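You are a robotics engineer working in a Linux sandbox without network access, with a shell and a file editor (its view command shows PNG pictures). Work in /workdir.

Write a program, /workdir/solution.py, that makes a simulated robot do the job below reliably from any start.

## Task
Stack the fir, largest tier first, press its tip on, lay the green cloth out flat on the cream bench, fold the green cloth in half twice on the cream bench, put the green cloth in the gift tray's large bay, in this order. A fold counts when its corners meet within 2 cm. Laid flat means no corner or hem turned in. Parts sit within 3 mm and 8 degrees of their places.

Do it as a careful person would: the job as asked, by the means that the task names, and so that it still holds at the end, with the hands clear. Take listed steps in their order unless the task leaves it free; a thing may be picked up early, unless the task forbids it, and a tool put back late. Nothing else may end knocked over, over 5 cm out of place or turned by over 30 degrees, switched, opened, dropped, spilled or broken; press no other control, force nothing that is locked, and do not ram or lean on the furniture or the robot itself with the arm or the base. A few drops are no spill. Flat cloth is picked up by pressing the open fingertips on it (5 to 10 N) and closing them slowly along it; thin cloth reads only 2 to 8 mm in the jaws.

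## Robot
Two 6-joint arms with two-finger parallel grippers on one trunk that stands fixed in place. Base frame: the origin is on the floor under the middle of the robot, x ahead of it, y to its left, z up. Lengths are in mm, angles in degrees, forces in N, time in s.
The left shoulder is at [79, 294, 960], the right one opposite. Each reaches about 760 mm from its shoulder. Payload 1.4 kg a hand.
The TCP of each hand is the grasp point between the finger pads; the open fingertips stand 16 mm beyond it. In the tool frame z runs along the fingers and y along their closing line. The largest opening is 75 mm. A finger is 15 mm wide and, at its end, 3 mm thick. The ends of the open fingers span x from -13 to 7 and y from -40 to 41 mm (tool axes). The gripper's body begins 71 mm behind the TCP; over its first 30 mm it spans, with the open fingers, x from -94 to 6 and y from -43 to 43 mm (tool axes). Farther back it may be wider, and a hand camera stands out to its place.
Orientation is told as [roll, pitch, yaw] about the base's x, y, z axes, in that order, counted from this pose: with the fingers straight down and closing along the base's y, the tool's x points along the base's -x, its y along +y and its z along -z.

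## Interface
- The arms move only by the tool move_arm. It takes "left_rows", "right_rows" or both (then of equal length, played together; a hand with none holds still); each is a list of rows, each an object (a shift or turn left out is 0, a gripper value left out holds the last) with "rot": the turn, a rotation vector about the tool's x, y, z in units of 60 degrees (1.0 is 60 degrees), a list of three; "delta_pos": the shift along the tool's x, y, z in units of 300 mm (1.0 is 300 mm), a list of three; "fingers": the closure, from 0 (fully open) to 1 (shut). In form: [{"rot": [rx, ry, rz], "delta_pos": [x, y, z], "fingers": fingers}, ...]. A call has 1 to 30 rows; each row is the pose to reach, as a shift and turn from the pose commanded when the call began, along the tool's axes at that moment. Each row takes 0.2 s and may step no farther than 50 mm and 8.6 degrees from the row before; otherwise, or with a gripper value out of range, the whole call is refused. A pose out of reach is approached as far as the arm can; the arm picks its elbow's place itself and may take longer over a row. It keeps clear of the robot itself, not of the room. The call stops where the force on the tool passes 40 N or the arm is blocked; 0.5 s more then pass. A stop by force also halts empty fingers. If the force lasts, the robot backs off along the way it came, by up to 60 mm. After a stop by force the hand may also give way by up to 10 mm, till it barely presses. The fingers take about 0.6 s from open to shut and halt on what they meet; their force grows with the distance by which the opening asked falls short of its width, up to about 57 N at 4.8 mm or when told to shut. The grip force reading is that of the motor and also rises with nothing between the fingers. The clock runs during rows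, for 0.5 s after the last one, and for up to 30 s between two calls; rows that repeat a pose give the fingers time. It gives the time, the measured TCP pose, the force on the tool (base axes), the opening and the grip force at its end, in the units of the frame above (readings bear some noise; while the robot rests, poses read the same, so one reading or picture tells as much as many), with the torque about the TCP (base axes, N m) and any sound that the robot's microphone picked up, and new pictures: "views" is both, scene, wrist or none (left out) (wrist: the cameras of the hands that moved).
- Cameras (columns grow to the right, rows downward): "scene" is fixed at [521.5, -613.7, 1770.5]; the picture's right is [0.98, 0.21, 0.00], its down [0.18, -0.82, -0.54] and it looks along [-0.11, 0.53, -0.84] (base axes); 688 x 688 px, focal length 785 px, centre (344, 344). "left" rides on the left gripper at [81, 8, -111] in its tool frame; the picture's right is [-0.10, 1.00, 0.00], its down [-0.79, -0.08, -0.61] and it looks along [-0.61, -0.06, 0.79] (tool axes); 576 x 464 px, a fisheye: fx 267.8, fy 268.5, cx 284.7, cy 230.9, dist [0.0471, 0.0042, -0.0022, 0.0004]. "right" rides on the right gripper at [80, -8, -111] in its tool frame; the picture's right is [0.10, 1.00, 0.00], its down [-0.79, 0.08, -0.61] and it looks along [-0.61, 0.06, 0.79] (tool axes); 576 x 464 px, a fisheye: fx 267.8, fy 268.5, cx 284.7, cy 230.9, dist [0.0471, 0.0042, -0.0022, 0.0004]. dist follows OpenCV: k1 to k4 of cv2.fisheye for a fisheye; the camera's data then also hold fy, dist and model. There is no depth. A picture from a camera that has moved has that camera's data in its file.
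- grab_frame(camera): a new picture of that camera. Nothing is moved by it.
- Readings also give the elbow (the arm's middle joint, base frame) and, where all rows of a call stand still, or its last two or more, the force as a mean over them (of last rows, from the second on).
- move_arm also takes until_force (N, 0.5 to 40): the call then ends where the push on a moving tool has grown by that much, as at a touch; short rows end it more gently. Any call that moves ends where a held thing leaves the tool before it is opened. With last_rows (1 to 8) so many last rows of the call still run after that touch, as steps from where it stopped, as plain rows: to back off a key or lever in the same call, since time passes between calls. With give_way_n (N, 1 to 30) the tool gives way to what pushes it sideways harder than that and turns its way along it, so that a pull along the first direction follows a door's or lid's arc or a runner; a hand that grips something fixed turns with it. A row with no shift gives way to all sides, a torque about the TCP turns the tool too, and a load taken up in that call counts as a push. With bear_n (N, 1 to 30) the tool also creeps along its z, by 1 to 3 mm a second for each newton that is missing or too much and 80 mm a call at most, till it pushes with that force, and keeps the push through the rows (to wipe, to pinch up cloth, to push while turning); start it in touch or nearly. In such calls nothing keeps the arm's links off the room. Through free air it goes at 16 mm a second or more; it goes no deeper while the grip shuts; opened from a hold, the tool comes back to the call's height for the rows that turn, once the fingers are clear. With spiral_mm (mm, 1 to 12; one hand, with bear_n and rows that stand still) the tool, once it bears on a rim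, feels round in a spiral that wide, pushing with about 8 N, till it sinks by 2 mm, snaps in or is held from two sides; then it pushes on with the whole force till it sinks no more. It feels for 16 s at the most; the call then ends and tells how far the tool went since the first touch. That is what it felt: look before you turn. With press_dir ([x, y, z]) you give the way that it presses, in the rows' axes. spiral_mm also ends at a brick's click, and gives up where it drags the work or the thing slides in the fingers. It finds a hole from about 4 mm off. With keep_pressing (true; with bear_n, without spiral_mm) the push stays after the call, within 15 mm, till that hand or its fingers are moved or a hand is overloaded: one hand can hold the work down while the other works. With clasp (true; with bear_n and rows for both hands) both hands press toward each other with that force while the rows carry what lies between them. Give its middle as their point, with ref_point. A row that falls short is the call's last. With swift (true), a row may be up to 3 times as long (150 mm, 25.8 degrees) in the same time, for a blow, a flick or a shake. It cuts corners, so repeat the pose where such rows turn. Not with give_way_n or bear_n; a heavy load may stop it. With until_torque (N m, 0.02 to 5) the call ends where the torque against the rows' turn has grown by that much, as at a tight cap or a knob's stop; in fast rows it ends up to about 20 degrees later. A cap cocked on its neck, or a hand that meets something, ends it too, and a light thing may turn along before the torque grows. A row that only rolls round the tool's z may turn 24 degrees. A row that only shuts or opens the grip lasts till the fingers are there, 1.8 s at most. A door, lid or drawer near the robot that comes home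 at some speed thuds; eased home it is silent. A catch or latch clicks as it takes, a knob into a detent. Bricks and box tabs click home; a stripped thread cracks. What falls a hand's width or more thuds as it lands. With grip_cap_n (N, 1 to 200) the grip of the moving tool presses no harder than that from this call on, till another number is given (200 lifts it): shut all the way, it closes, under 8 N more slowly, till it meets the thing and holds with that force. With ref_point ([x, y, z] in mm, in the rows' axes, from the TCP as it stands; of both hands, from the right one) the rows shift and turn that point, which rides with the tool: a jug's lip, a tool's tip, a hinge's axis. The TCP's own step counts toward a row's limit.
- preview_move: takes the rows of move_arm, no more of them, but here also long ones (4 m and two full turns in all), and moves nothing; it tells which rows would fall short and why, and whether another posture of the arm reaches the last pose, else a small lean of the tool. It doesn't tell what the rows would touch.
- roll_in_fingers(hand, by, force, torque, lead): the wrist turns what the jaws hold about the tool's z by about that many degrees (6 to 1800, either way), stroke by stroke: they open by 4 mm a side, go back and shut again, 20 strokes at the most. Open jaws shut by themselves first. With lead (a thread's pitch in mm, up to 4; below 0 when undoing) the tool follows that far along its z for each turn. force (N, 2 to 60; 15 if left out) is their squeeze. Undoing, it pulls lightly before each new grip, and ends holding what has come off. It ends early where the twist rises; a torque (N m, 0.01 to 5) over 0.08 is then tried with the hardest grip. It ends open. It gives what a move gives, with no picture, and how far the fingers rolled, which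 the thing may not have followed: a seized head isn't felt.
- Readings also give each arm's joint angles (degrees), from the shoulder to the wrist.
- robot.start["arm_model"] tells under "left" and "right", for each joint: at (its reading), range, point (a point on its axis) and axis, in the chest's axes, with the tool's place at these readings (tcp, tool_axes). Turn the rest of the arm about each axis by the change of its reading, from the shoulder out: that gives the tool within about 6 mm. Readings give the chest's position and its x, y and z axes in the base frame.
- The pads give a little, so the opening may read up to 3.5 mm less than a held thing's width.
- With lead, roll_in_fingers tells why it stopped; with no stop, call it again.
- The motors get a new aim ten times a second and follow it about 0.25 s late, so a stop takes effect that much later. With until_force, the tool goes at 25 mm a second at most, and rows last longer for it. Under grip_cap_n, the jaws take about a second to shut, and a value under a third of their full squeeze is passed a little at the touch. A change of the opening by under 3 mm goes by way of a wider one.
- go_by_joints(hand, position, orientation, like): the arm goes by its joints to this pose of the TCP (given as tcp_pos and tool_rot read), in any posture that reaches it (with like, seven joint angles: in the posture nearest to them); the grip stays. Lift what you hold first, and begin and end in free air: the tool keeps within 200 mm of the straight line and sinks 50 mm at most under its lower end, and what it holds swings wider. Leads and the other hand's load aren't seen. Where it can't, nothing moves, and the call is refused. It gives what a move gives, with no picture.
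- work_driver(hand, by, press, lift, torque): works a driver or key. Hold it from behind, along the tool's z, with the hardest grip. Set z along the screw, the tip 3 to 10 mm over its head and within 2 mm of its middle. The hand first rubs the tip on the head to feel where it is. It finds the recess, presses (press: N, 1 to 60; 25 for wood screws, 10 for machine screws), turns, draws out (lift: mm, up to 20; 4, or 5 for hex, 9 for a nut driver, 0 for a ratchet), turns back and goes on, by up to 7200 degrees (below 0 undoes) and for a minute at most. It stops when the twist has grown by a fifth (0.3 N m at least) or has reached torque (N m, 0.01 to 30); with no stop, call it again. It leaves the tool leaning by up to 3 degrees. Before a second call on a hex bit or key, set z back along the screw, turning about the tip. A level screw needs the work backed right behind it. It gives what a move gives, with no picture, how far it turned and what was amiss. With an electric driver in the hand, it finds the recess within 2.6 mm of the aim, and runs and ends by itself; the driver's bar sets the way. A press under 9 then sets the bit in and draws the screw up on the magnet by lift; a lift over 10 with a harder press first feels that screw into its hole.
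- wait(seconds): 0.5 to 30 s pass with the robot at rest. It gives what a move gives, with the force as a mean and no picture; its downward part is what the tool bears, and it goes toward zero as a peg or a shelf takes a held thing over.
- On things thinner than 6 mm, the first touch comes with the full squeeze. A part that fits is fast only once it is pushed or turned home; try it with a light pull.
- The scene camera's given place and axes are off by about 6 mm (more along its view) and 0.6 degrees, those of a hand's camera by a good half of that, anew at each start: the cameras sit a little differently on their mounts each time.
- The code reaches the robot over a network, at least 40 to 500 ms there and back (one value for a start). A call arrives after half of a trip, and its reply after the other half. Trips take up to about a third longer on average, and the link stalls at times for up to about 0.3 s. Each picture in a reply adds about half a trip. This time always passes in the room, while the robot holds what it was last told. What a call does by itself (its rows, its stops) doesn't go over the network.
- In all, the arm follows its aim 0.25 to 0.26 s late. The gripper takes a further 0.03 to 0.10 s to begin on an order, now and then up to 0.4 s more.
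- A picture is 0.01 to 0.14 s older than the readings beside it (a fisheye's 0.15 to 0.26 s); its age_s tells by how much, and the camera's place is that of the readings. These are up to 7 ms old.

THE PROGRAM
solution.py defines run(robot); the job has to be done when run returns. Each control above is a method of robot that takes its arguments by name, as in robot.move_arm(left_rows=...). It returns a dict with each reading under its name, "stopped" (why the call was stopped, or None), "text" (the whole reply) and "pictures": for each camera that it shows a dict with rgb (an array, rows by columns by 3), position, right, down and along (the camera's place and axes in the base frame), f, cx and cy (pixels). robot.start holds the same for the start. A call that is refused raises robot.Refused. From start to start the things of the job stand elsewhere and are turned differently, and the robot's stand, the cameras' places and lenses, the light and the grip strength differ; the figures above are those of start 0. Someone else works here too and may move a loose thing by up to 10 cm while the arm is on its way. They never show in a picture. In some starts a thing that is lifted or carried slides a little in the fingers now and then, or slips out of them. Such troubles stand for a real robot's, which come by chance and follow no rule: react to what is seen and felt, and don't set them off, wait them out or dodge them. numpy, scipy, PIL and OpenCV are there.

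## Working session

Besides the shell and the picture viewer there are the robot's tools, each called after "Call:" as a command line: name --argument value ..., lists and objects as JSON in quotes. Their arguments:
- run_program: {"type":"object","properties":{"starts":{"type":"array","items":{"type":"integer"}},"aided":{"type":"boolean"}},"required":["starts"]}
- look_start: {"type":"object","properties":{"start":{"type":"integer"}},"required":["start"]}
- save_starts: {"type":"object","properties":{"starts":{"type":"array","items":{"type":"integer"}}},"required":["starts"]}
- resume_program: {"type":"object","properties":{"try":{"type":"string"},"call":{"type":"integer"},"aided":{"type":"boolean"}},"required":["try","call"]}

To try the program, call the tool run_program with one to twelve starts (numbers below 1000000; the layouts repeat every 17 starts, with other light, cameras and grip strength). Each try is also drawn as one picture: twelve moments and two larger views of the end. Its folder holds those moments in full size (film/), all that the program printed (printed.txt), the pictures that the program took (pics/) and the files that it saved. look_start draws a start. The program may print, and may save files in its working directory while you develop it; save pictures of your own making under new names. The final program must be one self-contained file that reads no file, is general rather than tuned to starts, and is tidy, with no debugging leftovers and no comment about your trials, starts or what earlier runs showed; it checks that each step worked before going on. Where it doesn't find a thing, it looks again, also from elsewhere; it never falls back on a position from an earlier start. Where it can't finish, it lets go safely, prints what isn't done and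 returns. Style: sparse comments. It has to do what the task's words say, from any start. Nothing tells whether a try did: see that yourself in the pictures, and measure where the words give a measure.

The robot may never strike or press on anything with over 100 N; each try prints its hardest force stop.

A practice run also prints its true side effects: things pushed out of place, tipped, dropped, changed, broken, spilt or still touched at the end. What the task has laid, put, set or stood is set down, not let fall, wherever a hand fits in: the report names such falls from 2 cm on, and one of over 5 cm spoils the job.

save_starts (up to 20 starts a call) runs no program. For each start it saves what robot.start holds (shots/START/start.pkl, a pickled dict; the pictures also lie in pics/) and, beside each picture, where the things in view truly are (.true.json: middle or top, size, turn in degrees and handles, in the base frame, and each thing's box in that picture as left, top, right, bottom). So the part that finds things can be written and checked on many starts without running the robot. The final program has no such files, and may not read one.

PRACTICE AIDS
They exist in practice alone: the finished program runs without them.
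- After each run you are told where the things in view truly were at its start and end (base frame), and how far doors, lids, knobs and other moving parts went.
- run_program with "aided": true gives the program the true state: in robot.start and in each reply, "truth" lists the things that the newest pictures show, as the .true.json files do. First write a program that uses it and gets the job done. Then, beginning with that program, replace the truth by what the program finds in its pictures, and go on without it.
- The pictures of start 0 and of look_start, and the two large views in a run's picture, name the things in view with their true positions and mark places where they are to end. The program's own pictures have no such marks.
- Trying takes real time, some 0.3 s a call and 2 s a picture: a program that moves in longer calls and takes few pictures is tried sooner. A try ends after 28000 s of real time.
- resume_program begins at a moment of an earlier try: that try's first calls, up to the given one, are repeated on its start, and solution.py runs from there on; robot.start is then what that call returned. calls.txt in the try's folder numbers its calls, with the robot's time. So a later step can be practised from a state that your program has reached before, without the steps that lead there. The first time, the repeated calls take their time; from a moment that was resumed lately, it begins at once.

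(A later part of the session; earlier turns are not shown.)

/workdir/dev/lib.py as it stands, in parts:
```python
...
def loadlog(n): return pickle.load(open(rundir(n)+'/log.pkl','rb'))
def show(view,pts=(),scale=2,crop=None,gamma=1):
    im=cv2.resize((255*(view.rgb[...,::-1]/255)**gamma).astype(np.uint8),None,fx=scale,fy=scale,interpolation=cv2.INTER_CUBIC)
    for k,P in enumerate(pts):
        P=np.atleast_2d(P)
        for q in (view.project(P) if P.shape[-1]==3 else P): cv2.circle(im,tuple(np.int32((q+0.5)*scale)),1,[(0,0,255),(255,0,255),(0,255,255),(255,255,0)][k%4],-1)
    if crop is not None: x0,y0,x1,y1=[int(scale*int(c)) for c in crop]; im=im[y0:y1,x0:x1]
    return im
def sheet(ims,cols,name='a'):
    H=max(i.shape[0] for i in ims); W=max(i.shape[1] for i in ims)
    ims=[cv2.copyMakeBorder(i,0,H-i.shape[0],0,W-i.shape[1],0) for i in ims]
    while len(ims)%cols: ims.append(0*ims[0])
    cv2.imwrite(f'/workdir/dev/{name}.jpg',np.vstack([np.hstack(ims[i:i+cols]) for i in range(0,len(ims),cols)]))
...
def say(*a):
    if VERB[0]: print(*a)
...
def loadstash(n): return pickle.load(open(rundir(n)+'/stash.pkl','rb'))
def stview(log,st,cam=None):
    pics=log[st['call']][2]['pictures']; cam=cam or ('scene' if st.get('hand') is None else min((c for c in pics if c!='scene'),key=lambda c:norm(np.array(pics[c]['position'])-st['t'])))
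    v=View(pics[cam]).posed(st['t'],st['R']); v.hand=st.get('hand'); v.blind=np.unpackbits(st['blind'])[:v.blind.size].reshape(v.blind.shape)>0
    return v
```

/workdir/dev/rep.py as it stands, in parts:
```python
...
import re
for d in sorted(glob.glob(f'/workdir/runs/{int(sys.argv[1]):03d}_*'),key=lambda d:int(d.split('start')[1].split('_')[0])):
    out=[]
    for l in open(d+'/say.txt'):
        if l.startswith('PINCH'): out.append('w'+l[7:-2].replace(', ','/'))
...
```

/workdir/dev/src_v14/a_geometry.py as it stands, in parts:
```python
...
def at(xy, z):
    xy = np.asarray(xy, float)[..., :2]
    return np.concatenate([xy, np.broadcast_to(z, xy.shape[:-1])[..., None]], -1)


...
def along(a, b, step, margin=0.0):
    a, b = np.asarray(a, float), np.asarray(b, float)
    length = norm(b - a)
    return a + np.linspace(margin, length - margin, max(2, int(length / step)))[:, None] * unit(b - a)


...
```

Call:
run_program --starts '[100,92,104,105,106,108,109,110,111,112,113,114]' --aided true

```text
start 100: the program ran to its end; ended at 639 s after 318 calls; force stops 0; side effects: none; picture: runs/054_start100/film.png
truly, at the start (base frame, mm): largest fir tier middle [401.0, -59.0, 748.0], turned -110.0 degrees; large fir tier middle [649.0, 43.0, 748.0], turned -144.0 degrees; middle fir tier middle [311.0, -34.0, 748.0], turned 90.0 degrees; small fir tier middle [550.0, 18.0, 748.0], turned -8.0 degrees; smallest fir tier middle [448.0, 33.0, 748.0], turned 122.0 degrees; fir tip middle [616.0, -72.0, 755.0], turned -136.0 degrees; green cloth middle [543.0, 252.0, 742.0], its own corners [[352.0, 344.0, 741.0], [623.0, 245.0, 742.0], [750.0, 185.0, 741.0], [583.0, 292.0, 741.0]], 65% lying open; cream bench top [557.0, 55.0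, 740.0], turned -90.0 degrees; gift tray's large bay top [532.0, -240.0, 745.0], turned -90.0 degrees; fir tree foot middle [367.0, -190.0, 809.0], turned -90.0 degrees; gift tray middle [482.0, -240.0, 755.0], turned -90.0 degrees
truly, at the end (base frame, mm): largest fir tier middle [367.0, -190.0, 787.0], turned -106.0 degrees; large fir tier middle [367.0, -190.0, 804.0], turned 151.0 degrees; middle fir tier middle [367.0, -190.0, 821.0], turned 74.0 degrees; small fir tier middle [367.0, -191.0, 838.0], turned -1.0 degrees; smallest fir tier middle [367.0, -191.0, 855.0], turned 59.0 degrees; fir tip middle [367.0, -190.0, 880.0], turned 172.0 degrees; green cloth middle [540.0, -239.0, 749.0], its own corners [[471.0, -149.0, 746.0], [465.0, -149.0, 747.0], [467.0, -149.0, 748.0], [469.0, -159.0, 749.0]], 26% lying open; cream bench top [557.0, 55.0, 740.0], turned -90.0 degrees; gift tray's large bay top [532.0, -240.0, 745.0], turned -90.0 degrees; fir tree foot middle [367.0, -190.0, 809.0], turned -90.0 degrees; gift tray middle [482.0, -240.0, 755.0], turned -90.0 degrees

start 92: the program ran to its end; ended at 662 s after 313 calls; force stops 0; side effects: none; picture: runs/054_start92/film.png
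truly, at the start (base frame, mm): largest fir tier middle [641.0, -30.0, 748.0], turned -56.0 degrees; large fir tier middle [544.0, 17.0, 748.0], turned 99.0 degrees; middle fir tier middle [354.0, -75.0, 748.0], turned 154.0 degrees; small fir tier middle [446.0, 55.0, 748.0], turned 50.0 degrees; smallest fir tier middle [513.0, -57.0, 748.0], turned 66.0 degrees; fir tip middle [325.0, 54.0, 755.0], turned -18.0 degrees; green cloth middle [519.0, 316.0, 742.0], its own corners [[353.0, 448.0, 741.0], [595.0, 290.0, 742.0], [705.0, 203.0, 741.0], [567.0, 345.0, 741.0]], 65% lying open; cream bench top [557.0, 55.0, 740.0], turned -90.0 degrees; gift tray's large bay top [532.0, -240.0, 745.0], turned -90.0 degrees; fir tree foot middle [367.0, -190.0, 809.0], turned -90.0 degrees; gift tray middle [482.0, -240.0, 755.0], turned -90.0 degrees
truly, at the end (base frame, mm): largest fir tier middle [366.0, -187.0, 787.0], turned -55.0 degrees; large fir tier middle [366.0, -187.0, 804.0], turned 46.0 degrees; middle fir tier middle [366.0, -187.0, 821.0], turned 146.0 degrees; small fir tier middle [366.0, -187.0, 838.0], turned -2.0 degrees; smallest fir tier middle [366.0, -187.0, 855.0], turned 17.0 degrees; fir tip middle [366.0, -188.0, 880.0], turned -65.0 degrees; green cloth middle [536.0, -229.0, 748.0], its own corners [[470.0, -134.0, 746.0], [468.0, -136.0, 746.0], [470.0, -136.0, 749.0], [466.0, -144.0, 749.0]], 26% lying open; cream bench top [557.0, 55.0, 740.0], turned -90.0 degrees; gift tray's large bay top [532.0, -240.0, 745.0], turned -90.0 degrees; fir tree foot middle [366.0, -188.0, 809.0], turned -90.0 degrees; gift tray middle [482.0, -240.0, 755.0], turned -90.0 degrees

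start 104: the program ran to its end; ended at 591 s after 281 calls; force stops 0; side effects: none; picture: runs/054_start104/film.png
truly, at the start (base frame, mm): largest fir tier middle [478.0, -87.0, 748.0], turned 127.0 degrees; large fir tier middle [691.0, -71.0, 748.0], turned -129.0 degrees; middle fir tier middle [393.0, -137.0, 748.0], turned 168.0 degrees; small fir tier middle [556.0, -177.0, 748.0], turned -100.0 degrees; smallest fir tier middle [566.0, -78.0, 748.0], turned 65.0 degrees; fir tip middle [331.0, -121.0, 755.0], turned -26.0 degrees; green cloth middle [519.0, 178.0, 742.0], its own corners [[338.0, 290.0, 741.0], [597.0, 162.0, 742.0], [717.0, 88.0, 741.0], [563.0, 213.0, 741.0]], 65% lying open; cream bench top [557.0, -45.0, 740.0], turned -90.0 degrees; gift tray's large bay top [532.0, -340.0, 745.0], turned -90.0 degrees; fir tree foot middle [367.0, -290.0, 809.0], turned -90.0 degrees; gift tray middle [482.0, -340.0, 755.0], turned -90.0 degrees
truly, at the end (base frame, mm): largest fir tier middle [369.0, -289.0, 787.0], turned 83.0 degrees; large fir tier middle [369.0, -289.0, 804.0], turned 163.0 degrees; middle fir tier middle [369.0, -289.0, 821.0], turned 175.0 degrees; small fir tier middle [369.0, -289.0, 838.0], turned -152.0 degrees; smallest fir tier middle [369.0, -289.0, 855.0], turned 10.0 degrees; fir tip middle [369.0, -289.0, 880.0], turned -52.0 degrees; green cloth middle [540.0, -329.0, 749.0], its own corners [[477.0, -231.0, 746.0], [475.0, -234.0, 746.0], [478.0, -231.0, 748.0], [477.0, -244.0, 749.0]], 27% lying open; cream bench top [557.0, -45.0, 740.0], turned -90.0 degrees; gift tray's large bay top [532.0, -340.0, 745.0], turned -90.0 degrees; fir tree foot middle [369.0, -289.0, 809.0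], turned -90.0 degrees; gift tray middle [482.0, -340.0, 755.0], turned -90.0 degrees

start 105: the program ran to its end; ended at 559 s after 272 calls; force stops 0; side effects: none; picture: runs/054_start105/film.png
truly, at the start (base frame, mm): largest fir tier middle [432.0, -137.0, 748.0], turned -89.0 degrees; large fir tier middle [564.0, -148.0, 748.0], turned -126.0 degrees; middle fir tier middle [327.0, -132.0, 748.0], turned 52.0 degrees; small fir tier middle [583.0, -225.0, 748.0], turned -55.0 degrees; smallest fir tier middle [685.0, -131.0, 748.0], turned 111.0 degrees; fir tip middle [463.0, -201.0, 755.0], turned -3.0 degrees; green cloth middle [538.0, 130.0, 742.0], its own corners [[334.0, 189.0, 741.0], [617.0, 135.0, 742.0], [753.0, 97.0, 741.0], [573.0, 173.0, 741.0]], 65% lying open; cream bench top [557.0, -95.0, 740.0], turned -90.0 degrees; gift tray's large bay top [532.0, -390.0, 745.0], turned -90.0 degrees; fir tree foot middle [367.0, -340.0, 809.0], turned -90.0 degrees; gift tray middle [482.0, -390.0, 755.0], turned -90.0 degrees
truly, at the end (base frame, mm): largest fir tier middle [367.0, -341.0, 787.0], turned -121.0 degrees; large fir tier middle [367.0, -341.0, 804.0], turned 168.0 degrees; middle fir tier middle [367.0, -341.0, 821.0], turned 31.0 degrees; small fir tier middle [367.0, -342.0, 838.0], turned -110.0 degrees; smallest fir tier middle [367.0, -341.0, 855.0], turned 39.0 degrees; fir tip middle [366.0, -341.0, 879.0], turned -25.0 degrees; green cloth middle [547.0, -384.0, 748.0], its own corners [[484.0, -287.0, 746.0], [482.0, -288.0, 746.0], [486.0, -289.0, 748.0], [482.0, -296.0, 749.0]], 27% lying open; cream bench top [557.0, -95.0, 740.0], turned -90.0 degrees; gift tray's large bay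 top [532.0, -390.0, 745.0], turned -90.0 degrees; fir tree foot middle [366.0, -341.0, 809.0], turned -90.0 degrees; gift tray middle [482.0, -390.0, 755.0], turned -90.0 degrees

start 106: the program ran to its end; ended at 592 s after 284 calls; force stops 0; side effects: none; picture: runs/054_start106/film.png
truly, at the start (base frame, mm): largest fir tier middle [334.0, -164.0, 748.0], turned -70.0 degrees; large fir tier middle [597.0, -58.0, 748.0], turned 154.0 degrees; middle fir tier middle [245.0, -145.0, 748.0], turned 63.0 degrees; small fir tier middle [486.0, -80.0, 748.0], turned 93.0 degrees; smallest fir tier middle [414.0, -61.0, 748.0], turned -105.0 degrees; fir tip middle [256.0, -76.0, 755.0], turned 159.0 degrees; green cloth middle [432.0, 202.0, 742.0], its own corners [[277.0, 347.0, 741.0], [506.0, 171.0, 742.0], [609.0, 76.0, 741.0], [483.0, 227.0, 741.0]], 65% lying open; cream bench top [457.0, -45.0, 740.0], turned -90.0 degrees; gift tray's large bay top [432.0, -340.0, 745.0], turned -90.0 degrees; fir tree foot middle [267.0, -290.0, 809.0], turned -90.0 degrees; gift tray middle [382.0, -340.0, 755.0], turned -90.0 degrees
truly, at the end (base frame, mm): largest fir tier middle [268.0, -291.0, 787.0], turned -105.0 degrees; large fir tier middle [268.0, -291.0, 804.0], turned 73.0 degrees; middle fir tier middle [268.0, -291.0, 821.0], turned 37.0 degrees; small fir tier middle [268.0, -291.0, 838.0], turned 17.0 degrees; smallest fir tier middle [268.0, -291.0, 855.0], turned -171.0 degrees; fir tip middle [268.0, -291.0, 879.0], turned 113.0 degrees; green cloth middle [441.0, -335.0, 748.0], its own corners [[375.0, -240.0, 746.0], [374.0, -243.0, 746.0], [375.0, -244.0, 747.0], [373.0, -249.0, 749.0]], 26% lying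 open; cream bench top [457.0, -45.0, 740.0], turned -90.0 degrees; gift tray's large bay top [432.0, -340.0, 745.0], turned -90.0 degrees; fir tree foot middle [268.0, -291.0, 809.0], turned -89.0 degrees; gift tray middle [382.0, -340.0, 755.0], turned -90.0 degrees

start 108: the program ran to its end; ended at 585 s after 272 calls; force stops 0; side effects: none; picture: runs/054_start108/film.png
truly, at the start (base frame, mm): largest fir tier middle [322.0, -98.0, 748.0], turned 154.0 degrees; large fir tier middle [421.0, -122.0, 748.0], turned -50.0 degrees; middle fir tier middle [262.0, -177.0, 748.0], turned -172.0 degrees; small fir tier middle [394.0, -227.0, 748.0], turned 60.0 degrees; smallest fir tier middle [479.0, -220.0, 748.0], turned 55.0 degrees; fir tip middle [537.0, -111.0, 755.0], turned -38.0 degrees; green cloth middle [386.0, 126.0, 742.0], its own corners [[197.0, 222.0, 741.0], [466.0, 116.0, 742.0], [591.0, 53.0, 741.0], [427.0, 164.0, 741.0]], 65% lying open; cream bench top [457.0, -95.0, 740.0], turned -90.0 degrees; gift tray's large bay top [432.0, -390.0, 745.0], turned -90.0 degrees; fir tree foot middle [267.0, -340.0, 809.0], turned -90.0 degrees; gift tray middle [382.0, -390.0, 755.0], turned -90.0 degrees
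truly, at the end (base frame, mm): largest fir tier middle [267.0, -343.0, 787.0], turned 105.0 degrees; large fir tier middle [267.0, -343.0, 804.0], turned -107.0 degrees; middle fir tier middle [267.0, -343.0, 821.0], turned 145.0 degrees; small fir tier middle [267.0, -343.0, 838.0], turned 35.0 degrees; smallest fir tier middle [267.0, -343.0, 855.0], turned -8.0 degrees; fir tip middle [266.0, -343.0, 879.0], turned -132.0 degrees; green cloth middle [437.0, -385.0, 748.0], its own corners [[368.0, -293.0, 746.0], [365.0, -298.0, 746.0], [365.0, -294.0, 748.0], [375.0, -313.0, 769.0]], 27% lying open; cream bench top [457.0, -95.0, 740.0], turned -90.0 degrees; gift tray's large bay top [432.0, -390.0, 745.0], turned -90.0 degrees; fir tree foot middle [266.0, -343.0, 809.0], turned -89.0 degrees; gift tray middle [382.0, -390.0, 755.0], turned -90.0 degrees

start 109: the program ran to its end; ended at 664 s after 331 calls; force stops 0; side effects: none; picture: runs/054_start109/film.png
truly, at the start (base frame, mm): largest fir tier middle [641.0, -30.0, 748.0], turned -56.0 degrees; large fir tier middle [544.0, 17.0, 748.0], turned 99.0 degrees; middle fir tier middle [354.0, -75.0, 748.0], turned 154.0 degrees; small fir tier middle [446.0, 55.0, 748.0], turned 50.0 degrees; smallest fir tier middle [513.0, -57.0, 748.0], turned 66.0 degrees; fir tip middle [325.0, 54.0, 755.0], turned -18.0 degrees; green cloth middle [519.0, 316.0, 742.0], its own corners [[353.0, 448.0, 741.0], [595.0, 290.0, 742.0], [705.0, 203.0, 741.0], [567.0, 345.0, 741.0]], 65% lying open; cream bench top [557.0, 55.0, 740.0], turned -90.0 degrees; gift tray's large bay top [532.0, -240.0, 745.0], turned -90.0 degrees; fir tree foot middle [367.0, -190.0, 809.0], turned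 -90.0 degrees; gift tray middle [482.0, -240.0, 755.0], turned -90.0 degrees
truly, at the end (base frame, mm): largest fir tier middle [368.0, -191.0, 787.0], turned -70.0 degrees; large fir tier middle [368.0, -190.0, 804.0], turned 67.0 degrees; middle fir tier middle [368.0, -191.0, 821.0], turned 146.0 degrees; small fir tier middle [368.0, -190.0, 838.0], turned -3.0 degrees; smallest fir tier middle [368.0, -190.0, 855.0], turned 17.0 degrees; fir tip middle [368.0, -190.0, 880.0], turned -65.0 degrees; green cloth middle [540.0, -237.0, 748.0], its own corners [[473.0, -139.0, 746.0], [472.0, -143.0, 746.0], [477.0, -140.0, 748.0], [477.0, -152.0, 749.0]], 27% lying open; cream bench top [557.0, 55.0, 740.0], turned -90.0 degrees; gift tray's large bay top [532.0, -240.0, 745.0], turned -90.0 degrees; fir tree foot middle [368.0, -190.0, 809.0], turned -90.0 degrees; gift tray middle [482.0, -240.0, 755.0], turned -90.0 degrees

start 110: the program ran to its end; ended at 602 s after 267 calls; force stops 0; side effects: none; picture: runs/054_start110/film.png
truly, at the start (base frame, mm): largest fir tier middle [301.0, -116.0, 748.0], turned -109.0 degrees; large fir tier middle [508.0, -49.0, 748.0], turned 95.0 degrees; middle fir tier middle [414.0, -72.0, 748.0], turned 128.0 degrees; small fir tier middle [339.0, 7.0, 748.0], turned 163.0 degrees; smallest fir tier middle [234.0, -13.0, 748.0], turned -100.0 degrees; fir tip middle [421.0, -3.0, 755.0], turned -134.0 degrees; green cloth middle [438.0, 216.0, 742.0], its own corners [[271.0, 347.0, 741.0], [514.0, 191.0, 742.0], [626.0, 105.0, 741.0], [486.0, 245.0, 741.0]], 65% lying open; cream bench top [457.0, 5.0, 740.0], turned -90.0 degrees; gift tray's large bay top [432.0, -290.0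, 745.0], turned -90.0 degrees; fir tree foot middle [267.0, -240.0, 809.0], turned -90.0 degrees; gift tray middle [382.0, -290.0, 755.0], turned -90.0 degrees
truly, at the end (base frame, mm): largest fir tier middle [268.0, -241.0, 787.0], turned -120.0 degrees; large fir tier middle [268.0, -241.0, 804.0], turned -119.0 degrees; middle fir tier middle [267.0, -241.0, 821.0], turned 111.0 degrees; small fir tier middle [267.0, -241.0, 838.0], turned 111.0 degrees; smallest fir tier middle [267.0, -241.0, 855.0], turned -52.0 degrees; fir tip middle [267.0, -241.0, 879.0], turned 162.0 degrees; green cloth middle [448.0, -286.0, 748.0], its own corners [[383.0, -190.0, 746.0], [381.0, -191.0, 746.0], [385.0, -192.0, 748.0], [382.0, -198.0, 749.0]], 27% lying open; cream bench top [457.0, 5.0, 740.0], turned -90.0 degrees; gift tray's large bay top [432.0, -290.0, 745.0], turned -90.0 degrees; fir tree foot middle [267.0, -241.0, 809.0], turned -90.0 degrees; gift tray middle [382.0, -290.0, 755.0], turned -90.0 degrees

start 111: the program ran to its end; ended at 544 s after 260 calls; force stops 0; side effects: none; picture: runs/054_start111/film.png
truly, at the start (base frame, mm): largest fir tier middle [274.0, -114.0, 748.0], turned -19.0 degrees; large fir tier middle [567.0, -85.0, 748.0], turned 95.0 degrees; middle fir tier middle [229.0, 69.0, 748.0], turned -93.0 degrees; small fir tier middle [452.0, -54.0, 748.0], turned 97.0 degrees; smallest fir tier middle [372.0, -100.0, 748.0], turned 77.0 degrees; fir tip middle [452.0, 3.0, 755.0], turned 105.0 degrees; green cloth middle [462.0, 218.0, 742.0], its own corners [[297.0, 351.0, 741.0], [538.0, 192.0, 742.0], [648.0, 104.0, 741.0], [511.0, 246.0, 741.0]], 65% lying open; cream bench top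 [507.0, 5.0, 740.0], turned -90.0 degrees; gift tray's large bay top [482.0, -290.0, 745.0], turned -90.0 degrees; fir tree foot middle [317.0, -240.0, 809.0], turned -90.0 degrees; gift tray middle [432.0, -290.0, 755.0], turned -90.0 degrees
truly, at the end (base frame, mm): largest fir tier middle [316.0, -241.0, 787.0], turned -42.0 degrees; large fir tier middle [316.0, -241.0, 804.0], turned 35.0 degrees; middle fir tier middle [316.0, -241.0, 821.0], turned -25.0 degrees; small fir tier middle [316.0, -241.0, 838.0], turned -152.0 degrees; smallest fir tier middle [316.0, -241.0, 855.0], turned 48.0 degrees; fir tip middle [316.0, -241.0, 879.0], turned 54.0 degrees; green cloth middle [492.0, -290.0, 748.0], its own corners [[429.0, -189.0, 746.0], [426.0, -197.0, 747.0], [433.0, -195.0, 748.0], [429.0, -205.0, 751.0]], 27% lying open; cream bench top [507.0, 5.0, 740.0], turned -90.0 degrees; gift tray's large bay top [482.0, -290.0, 745.0], turned -90.0 degrees; fir tree foot middle [316.0, -241.0, 809.0], turned -90.0 degrees; gift tray middle [432.0, -290.0, 755.0], turned -90.0 degrees

start 112: the program ran to its end; ended at 665 s after 287 calls; force stops 0; side effects: none; picture: runs/054_start112/film.png
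truly, at the start (base frame, mm): largest fir tier middle [305.0, -36.0, 748.0], turned -11.0 degrees; large fir tier middle [604.0, 64.0, 748.0], turned 107.0 degrees; middle fir tier middle [206.0, 28.0, 748.0], turned -92.0 degrees; small fir tier middle [394.0, 56.0, 748.0], turned -117.0 degrees; smallest fir tier middle [381.0, -61.0, 748.0], turned 118.0 degrees; fir tip middle [279.0, 43.0, 755.0], turned 130.0 degrees; green cloth middle [427.0, 270.0, 742.0], its own corners [[229.0, 348.0, 741.0], [507.0, 268.0, 742.0], [638.0, 217.0, 741.0], [465.0, 310.0, 741.0]], 65% lying open; cream bench top [457.0, 55.0, 740.0], turned -90.0 degrees; gift tray's large bay top [432.0, -240.0, 745.0], turned -90.0 degrees; fir tree foot middle [267.0, -190.0, 809.0], turned -90.0 degrees; gift tray middle [382.0, -240.0, 755.0], turned -90.0 degrees
truly, at the end (base frame, mm): largest fir tier middle [267.0, -191.0, 787.0], turned -51.0 degrees; large fir tier middle [267.0, -191.0, 804.0], turned 38.0 degrees; middle fir tier middle [267.0, -191.0, 821.0], turned -21.0 degrees; small fir tier middle [267.0, -191.0, 838.0], turned -177.0 degrees; smallest fir tier middle [267.0, -191.0, 855.0], turned 90.0 degrees; fir tip middle [267.0, -191.0, 879.0], turned 99.0 degrees; green cloth middle [442.0, -232.0, 748.0], its own corners [[372.0, -140.0, 746.0], [372.0, -141.0, 747.0], [375.0, -141.0, 749.0], [372.0, -146.0, 751.0]], 26% lying open; cream bench top [457.0, 55.0, 740.0], turned -90.0 degrees; gift tray's large bay top [432.0, -240.0, 745.0], turned -90.0 degrees; fir tree foot middle [267.0, -191.0, 809.0], turned -90.0 degrees; gift tray middle [382.0, -240.0, 755.0], turned -90.0 degrees

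start 113: the program ran to its end; ended at 855 s after 340 calls; force stops 0; side effects: none; picture: runs/054_start113/film.png
truly, at the start (base frame, mm): largest fir tier middle [266.0, -36.0, 748.0], turned 132.0 degrees; large fir tier middle [360.0, -103.0, 748.0], turned -87.0 degrees; middle fir tier middle [615.0, -72.0, 748.0], turned 130.0 degrees; small fir tier middle [507.0, -109.0, 748.0], turned -55.0 degrees; smallest fir tier middle [513.0, -31.0, 748.0], turned 56.0 degrees; fir tip middle [370.0, -17.0, 755.0], turned 168.0 degrees; green cloth middle [514.0, 241.0, 742.0], its own corners [[328.0, 344.0, 741.0], [593.0, 229.0, 742.0], [717.0, 161.0, 741.0], [556.0, 278.0, 741.0]], 65% lying open; cream bench top [507.0, 5.0, 740.0], turned -90.0 degrees; gift tray's large bay top [482.0, -290.0, 745.0], turned -90.0 degrees; fir tree foot middle [317.0, -240.0, 809.0], turned -90.0 degrees; gift tray middle [432.0, -290.0, 755.0], turned -90.0 degrees
truly, at the end (base frame, mm): largest fir tier middle [318.0, -240.0, 787.0], turned 91.0 degrees; large fir tier middle [318.0, -240.0, 804.0], turned -105.0 degrees; middle fir tier middle [318.0, -240.0, 821.0], turned 8.0 degrees; small fir tier middle [318.0, -240.0, 838.0], turned -104.0 degrees; smallest fir tier middle [318.0, -240.0, 855.0], turned -19.0 degrees; fir tip middle [318.0, -241.0, 880.0], turned 119.0 degrees; green cloth middle [495.0, -276.0, 749.0], its own corners [[440.0, -182.0, 761.0], [437.0, -190.0, 755.0], [440.0, -179.0, 763.0], [433.0, -181.0, 761.0]], 28% lying open; cream bench top [507.0, 5.0, 740.0], turned -90.0 degrees; gift tray's large bay top [482.0, -290.0, 745.0], turned -90.0 degrees; fir tree foot middle [318.0, -241.0, 809.0],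 turned -90.0 degrees; gift tray middle [432.0, -290.0, 755.0], turned -90.0 degrees

start 114: the program ran to its end; ended at 675 s after 285 calls; force stops 0; side effects: none; picture: runs/054_start114/film.png
truly, at the start (base frame, mm): largest fir tier middle [412.0, -43.0, 748.0], turned 80.0 degrees; large fir tier middle [508.0, -81.0, 748.0], turned 107.0 degrees; middle fir tier middle [310.0, -87.0, 748.0], turned -36.0 degrees; small fir tier middle [646.0, -115.0, 748.0], turned -69.0 degrees; smallest fir tier middle [495.0, 1.0, 748.0], turned 158.0 degrees; fir tip middle [341.0, -5.0, 755.0], turned 101.0 degrees; green cloth middle [459.0, 219.0, 742.0], its own corners [[281.0, 335.0, 741.0], [537.0, 201.0, 742.0], [656.0, 125.0, 741.0], [504.0, 253.0, 741.0]], 65% lying open; cream bench top [507.0, 5.0, 740.0], turned -90.0 degrees; gift tray's large bay top [482.0, -290.0, 745.0], turned -90.0 degrees; fir tree foot middle [317.0, -240.0, 809.0], turned -90.0 degrees; gift tray middle [432.0, -290.0, 755.0], turned -90.0 degrees
truly, at the end (base frame, mm): largest fir tier middle [317.0, -240.0, 787.0], turned -5.0 degrees; large fir tier middle [317.0, -240.0, 804.0], turned 46.0 degrees; middle fir tier middle [317.0, -240.0, 821.0], turned -34.0 degrees; small fir tier middle [317.0, -240.0, 838.0], turned -176.0 degrees; smallest fir tier middle [317.0, -240.0, 855.0], turned 86.0 degrees; fir tip middle [317.0, -240.0, 879.0], turned 56.0 degrees; green cloth middle [491.0, -293.0, 748.0], its own corners [[426.0, -196.0, 746.0], [421.0, -199.0, 746.0], [425.0, -202.0, 747.0], [424.0, -208.0, 749.0]], 27% lying open; cream bench top [507.0, 5.0, 740.0], turned -90.0 degrees; gift tray's large bay top [482.0, -290.0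, 745.0], turned -90.0 degrees; fir tree foot middle [317.0, -240.0, 809.0], turned -90.0 degrees; gift tray middle [432.0, -290.0, 755.0], turned -90.0 degrees
```

```bash
cd /workdir/dev; python3 rep.py 54 260; python3 an16.py 54; cat > an20.py <<'E'
from lib import *
for d in sorted(glob.glob(f'/workdir/runs/{int(sys.argv[1]):03d}_*')):
    out=[]
    for l in open(d+'/say.txt'):
        if l.startswith('SNAP') and '[[' in l:
            P=np.array(eval(l[l.index('[['):])); out.append('%3d,%2d,%3d'%tuple(P[2]-P[3])+' ;%3d,%2d,%3d'%tuple(P[1]-P[0]))
    print(d[-3:],' | '.join(out[1:]))
E
python3 an20.py 54
```

```text
92 |b [0.65] |d S [0.64] S [0.64] [0.95] |d S [0.92] [1.0 z3] |f w1.8/1.8 [2,6] chk+0+0,3 |g [4,6] [4,4] w1.9 <10> chk+1-1,12 |p <9> <8> w2.7 <11> chk+4+0,21
100 |b [0.65] |d S [0.62] S [0.64] [0.95] |d S [0.89] [1.0 z9] |f w1.9/1.9 [8,8] chk+0+2,4 |g [9,8] [9,9] w2.3 <11> chk+3+0,14 |p <11> w3.0 <11> chk+0+0,5
104 |b [0.65] |d S [0.66] [0.94] |d S [0.89] [1.0 z11] |f w1.7/1.8 [5,11] chk-3+1,5 |g [7,10] [5,8] w2.0 <12> chk-2+3,20 |p <12> w2.1 <13> chk+6-1,7
105 |b [0.65] |d S [0.65] [0.96 z12] |d S [0.86] [1.0 z4] |f w1.9/1.9 [2,6] chk+1+0,4 |g [4,7] [4,6] w2.1 <7> chk-1-2,34 |p <7> <8> w3.6 <9> chk+6-1,4
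106 |b [0.65] |d S [0.65] [0.94] |d S [0.91] [0.99 z6] |f w1.9/1.9 [1,2] chk-1+1,4 |g [2,2] [1,4] w2.5 <6> chk+5+1,15 |p <7> <6> w2.4 <9> chk-1+0,6
108 |b [0.65] |d S [0.65] [0.95] |d S [0.93] [0.99 z8] |f w1.8/2.0 [6,22] chk-7+1,6 |g [6,39] w2.0 <16> chk+5+6,11 |p <17> w2.8 <21> chk+0-1,6
109 |b [0.65] |d S [0.64] S [0.64] [0.95] |d S [0.88] [1.0 z4] |f w1.8/1.8 [5,9] chk+0+5,4 |g [5,9] [5,7] [5,8] w2.0 <13> chk-1+0,5 |p <14> w3.0 <14> chk+3+1,5
110 |b [0.65] |d S [0.66] [0.95] |d S [0.87] [1.0 z5] |f w1.8/1.8 [5,6] chk-1+1,4 |g [5,6] [5,5] w2.2 <5> chk+2+0,9 |p <5> <6> w3.2 <8> chk+3+0,4
111 |b [0.65] |d S [0.66] [0.94] |d S [0.89] [1.0 z4] |f w1.7/2.0 [9,7] chk+0+5,6 |g [9,7] [9,6] w2.0 <10> chk-1-2,13 |p <11> <12> w2.9 <16> chk+1-2,8
112 |b [0.65] |d S [0.65] [0.94] |d S [0.89] [1.0 z15] |f w1.8/1.8 [0,3] chk-1+1,3 |g [1,3] [1,11] w2.0 <9> chk+4+0,5 |p <8> w3.1 <6> chk+1+0,5
113 |b [0.65] |d S [0.66] [0.95] |d S [0.89] [0.7] |d S [0.85] shake [0.77] |d S [0.8] [1.0 z14] |f w1.9/1.9 [9,11] chk+2+6,10 |g [9,11] w1.9 <17> chk+1-3,6 |p <17> w3.0 <11> chk+3+0,4
114 |b [0.65] |d S [0.66] [0.96 z12] |d S [0.88] [1.0 z16] |f w1.8/1.9 [7,8] chk+0+3,4 |g [9,7] [8,8] w2.1 <8> chk-5-1,10 |p <8> <9> w3.4 <12> chk+5+0,3
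54 100   1,  6  -6,  1   5,  4 <11> |  1,  7  -5,  2   6,  4 <11> | dz 1.8 F 1 w3.0 |  -0,  6  -0,  2  10,  4 <11>
54 104  -6,  2  -7,  3   5,  6 <12> | -7,  4  -7,  4   6,  5 <12> | dz 2.4 F 1 w2.1 |  -3,  2  -3,  3  10,  3 <13>
54 105  -2,  3  -5,  2   2,  2 < 7> | -2,  4  -4,  1   4,  0 < 8> | dz 1.6 F 1 w3.6 |  -1,  2   1,  4   8,  1 < 9>
54 106  -1,  1  -6,  1   0,  0 < 6> | -1,  2  -5, -0   0, -3 < 6> | dz 1.4 F 0 w2.4 |  -3,  1   1,  1   6, -1 < 9>
54 108  -5,  5 -15,  1  -2, 11 <16> | -5,  4 -14, -1  -1, 10 <17> | dz 1.4 F 1 w2.8 |  -5,  3  -4, -0  15, 10 <21>
54 109  -5,  3  -8,  6   4,  7 <13> | -5,  3  -7,  5   7,  5 <14> | dz 1.2 F-0 w3.0 |  -4,  1  -3,  5   8,  6 <14>
54 110  -2,  4  -4,  2   1,  2 < 5> | -1,  5  -3,  2   3,  0 < 6> | dz 1.0 F 1 w3.2 |  -1,  2   1,  4   7,  2 < 8>
54 111 -10,  3  -8,  3  -0,  6 <10> | -9,  5  -7,  4   3,  3 <12> | dz 1.8 F 1 w2.9 |  -8,  2  -3,  7   8,  4 <16>
54 112  -1,  1  -8,  2  -3,  1 < 9> | -1,  1  -8,  2  -3, -1 < 8> | dz 2.0 F 1 w3.1 |  -1, -0  -0,  3   5,  0 < 6>
54 113 -12,  1  -1,  2   3, -6 <17> |-13,  3  -3,  3   2, -4 <17> | dz 2.1 F 1 w3.0 |  -8,  2 -11,  1  -8, -5 <11>
54 114  -2,  7  -1, -0   5,  4 < 8> | -3,  7   0,  0   6,  4 < 9> | dz 2.0 F 1 w3.4 |  -3,  5   3,  4   9,  4 <12>
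54 92  -3,  2  -9,  4  -1,  2 <10> | -2,  4  -7,  4   1,  2 < 8> | dz 3.0 F 1 w2.7 |  -2,  2  -0,  2   8, -2 <11>
100   5, 6,  2 ;  6, 9,  4 |   6, 6,  1 ;  8, 1,  0 |   5, 6,  1 ;  8, 1,  0 |   5, 6,  1 ;  8, 1,  0
104   9,10,  4 ; 11, 8,  5 |   3,11,  1 ;  1, 5,  0 |   2,11,  1 ;  3, 4,  0 |   2,11,  1 ;  3, 4,  0
105  18, 5,  5 ; 26, 0,  9 |   5, 5,  1 ;  2, 1,  0 |   4, 5,  1 ;  2, 1,  0 |   4, 5,  1 ;  2, 1,  0
106  27, 9,  5 ; 13, 5,  7 |   2, 2,  1 ;  2, 1,  0 |   1, 2,  1 ;  1, 1,  0 |   1, 2,  1 ;  1, 1,  0
108  33, 6,  7 ; 16,-1,  8 |  21, 5, 14 ;  4, 4,  0 |  21, 7, 19 ;  4, 4,  0 |  21, 7, 19 ;  4, 4,  0
109  15, 7,  5 ;  8, 3,  6 |   5, 7,  1 ;  3, 4,  0 |   5, 7,  1 ;  3, 4,  0 |   5, 7,  1 ;  3, 4,  0
110  22, 9,  2 ;  6, 6,  7 |   5, 4,  0 ;  4, 1,  0 |   4, 4,  0 ;  5, 1,  0 |   4, 4,  0 ;  5, 1,  0
111  14, 8,  3 ; 26, 4,  7 |   3, 6,  1 ;  4, 8,  0 |   3, 6,  1 ;  4, 8,  0 |   3, 6,  1 ;  4, 8,  0
112  30, 7,  5 ; 15, 5,  9 |   2, 1,  8 ;  0, 0,  0 |   2, 2,  8 ;  0, 0,  1 |   2, 2,  8 ;  0, 0,  1
113 -34, 0, -8 ; -4,-6, -1 |  -8,-6,  0 ; -4,-9, -1 |  -9,-6,  0 ; -3,-8, -1 |  -9,-6,  0 ; -3,-8, -1
114   7, 5,  4 ; 10, 3,  7 |   6, 4,  1 ;  6, 2,  0 |   6, 3,  0 ;  7, 2,  0 |   7, 3,  0 ;  7, 2,  0
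t92  19, 4,  3 ; 17,-1, 10 |   3, 5,  1 ;  1, 1,  0 |   3, 5,  1 ;  2, 1,  0 |   3, 5,  1 ;  2, 1,  0
```

```bash
cd /workdir/dev; python3 film.py 250 5 54:108 54:112 54:113 -t a; cp a.jpg m0.jpg; python3 stage.py 54 300 4 dfgp 108 112 113
```

```text
(no output)
```

View /workdir/dev/m0.jpg

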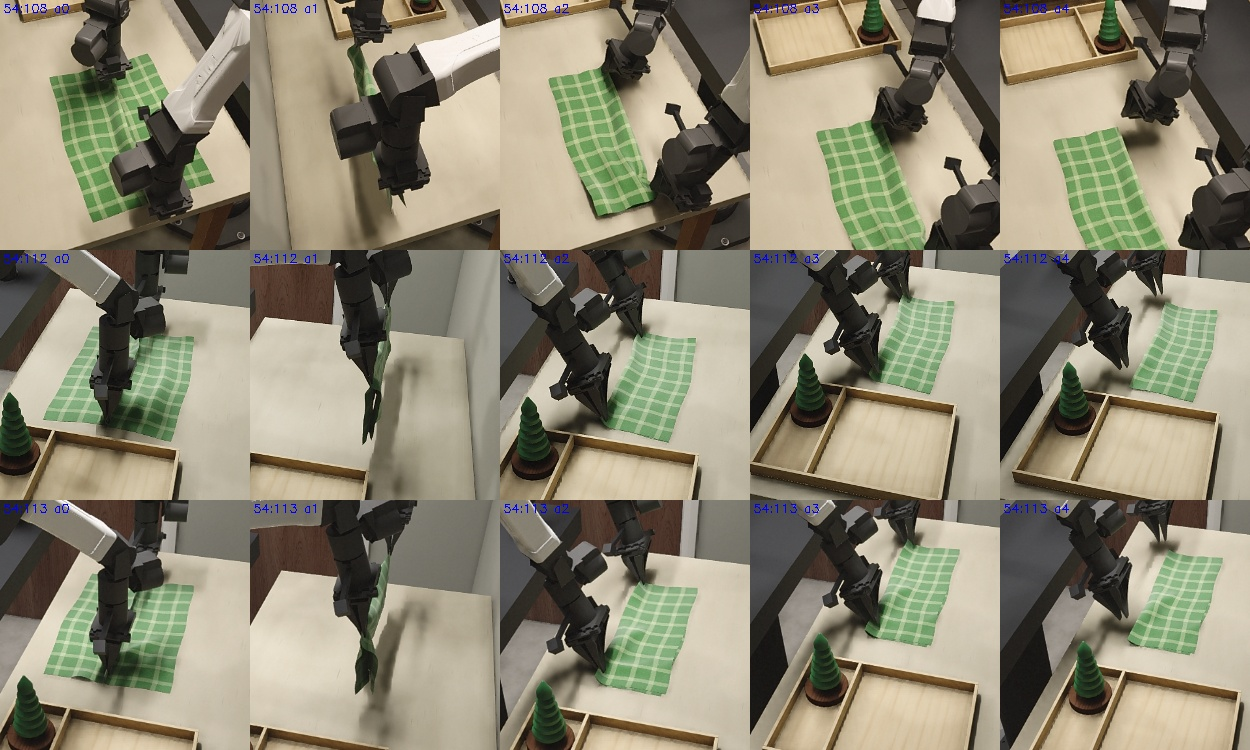

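View /workdir/dev/a.jpg

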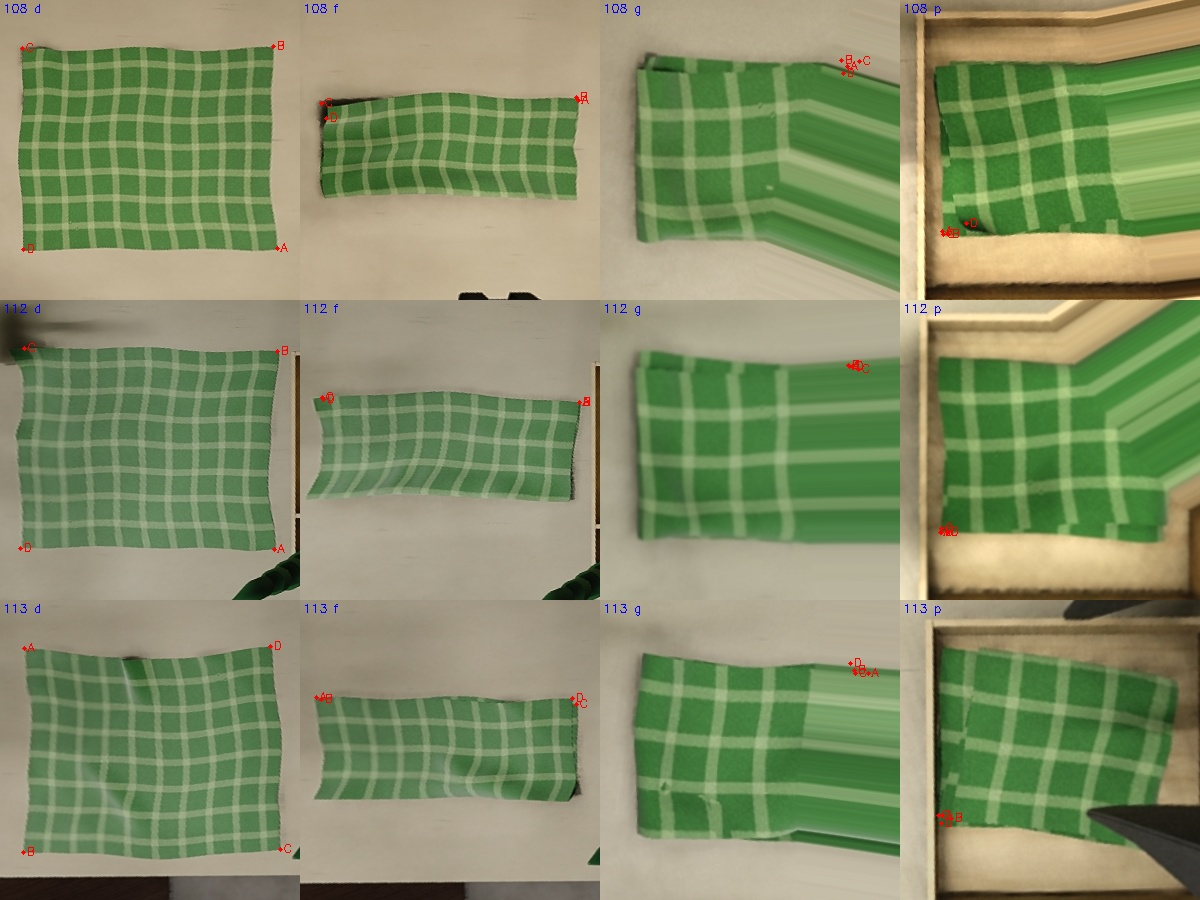

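```bash
cd /workdir/dev; cat > t.py <<'E'
from lib import *
ims=[]
for n in ('54:108',):
    log=loadlog(n)
    for st in loadstash(n):
        if st['tag']=='close':
            v=stview(log,st); print(st['step'],st['call'],v.t,st['centre']); ims.append(cv2.resize(show(v,[at(along(*st['polys'][0][[k,(k+1)%4]],8),748.) for k in range(4)],scale=1),None,fx=.6,fy=.6))
sheet(ims,3)
E
python3 t.py; grep -n "hidden\|STEP\|NOTE" ../runs/054_start108/say.txt | tail -22 | tr '\n' ';'; grep -n "def sample" -A8 ../src/b_vision.py; grep -n "def pick" -A8 ../src/*.py | head -12
```

```text
g 237 [ 417.7  121.9 1052.5] [414.9  85.6]
g 238 [ 457.4  193.5 1054.5] [415.   85.2]
p 249 [ 378.4  108.1 1053.8] [487.5  13.5]
p 260 [ 397.8  -27.6 1055.9] [404.7 -49.4]
p 270 [ 442.5 -383.7 1060.2] [ 439.1 -391.6]
p 271 [ 455.8 -291.  1059.3] [ 439.  -390.9]
356:hidden 0;357:STEP f;404:hidden 0;405:NOTE chk-7+1,6;406:STEP g;420:hidden 0;435:hidden 0;452:hidden 57;455:NOTE peer;458:hidden 19;459:NOTE chk+5+6,11;460:STEP p;461:NOTE bay577;484:hidden 0;485:NOTE bay491;508:hidden 24;509:NOTE bay443;526:hidden 66;529:NOTE peer;532:hidden 0;533:NOTE bay104;534:NOTE chk+0-1,6;55:    def sample(self, image, points):
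56-        return pick(image, self.project(points))
57-
58-    def normals(self, points, inward):
59-        """Picture normals of level edges, toward the side that inward names."""
60-        pixels = self.project(points)
61-        n = perp(unit(self.project(points + at(perp(inward), 0.0)) - pixels))
62-        return n * np.sign(((self.project(points + at(inward, 0.0)) - pixels) * n).sum(1))[:, None]
63-
../src/b_vision.py:65:def pick(image, pixels):
../src/b_vision.py-66-    where = [pixels[..., 1], pixels[..., 0]]
../src/b_vision.py-67-    if image.dtype == bool:
../src/b_vision.py-68-        return map_coordinates(image.view(np.uint8), where, order=0, mode='nearest') > 0
../src/b_vision.py-69-    return map_coordinates(image, where, order=1, mode='nearest')
../src/b_vision.py-70-
../src/b_vision.py-71-
../src/b_vision.py-72-def grid(low, high, step):
../src/b_vision.py-73-    return np.stack(np.meshgrid(*(np.arange(a, b, step) for a, b in zip(low, high)), indexing='ij'), -1)
--
../src/e_fir.py:349:    def pick_up(self, hand, part, R):
../src/e_fir.py-350-        """Take a part by its rim. Returns its base and axes in the hand's frame, or None."""
```

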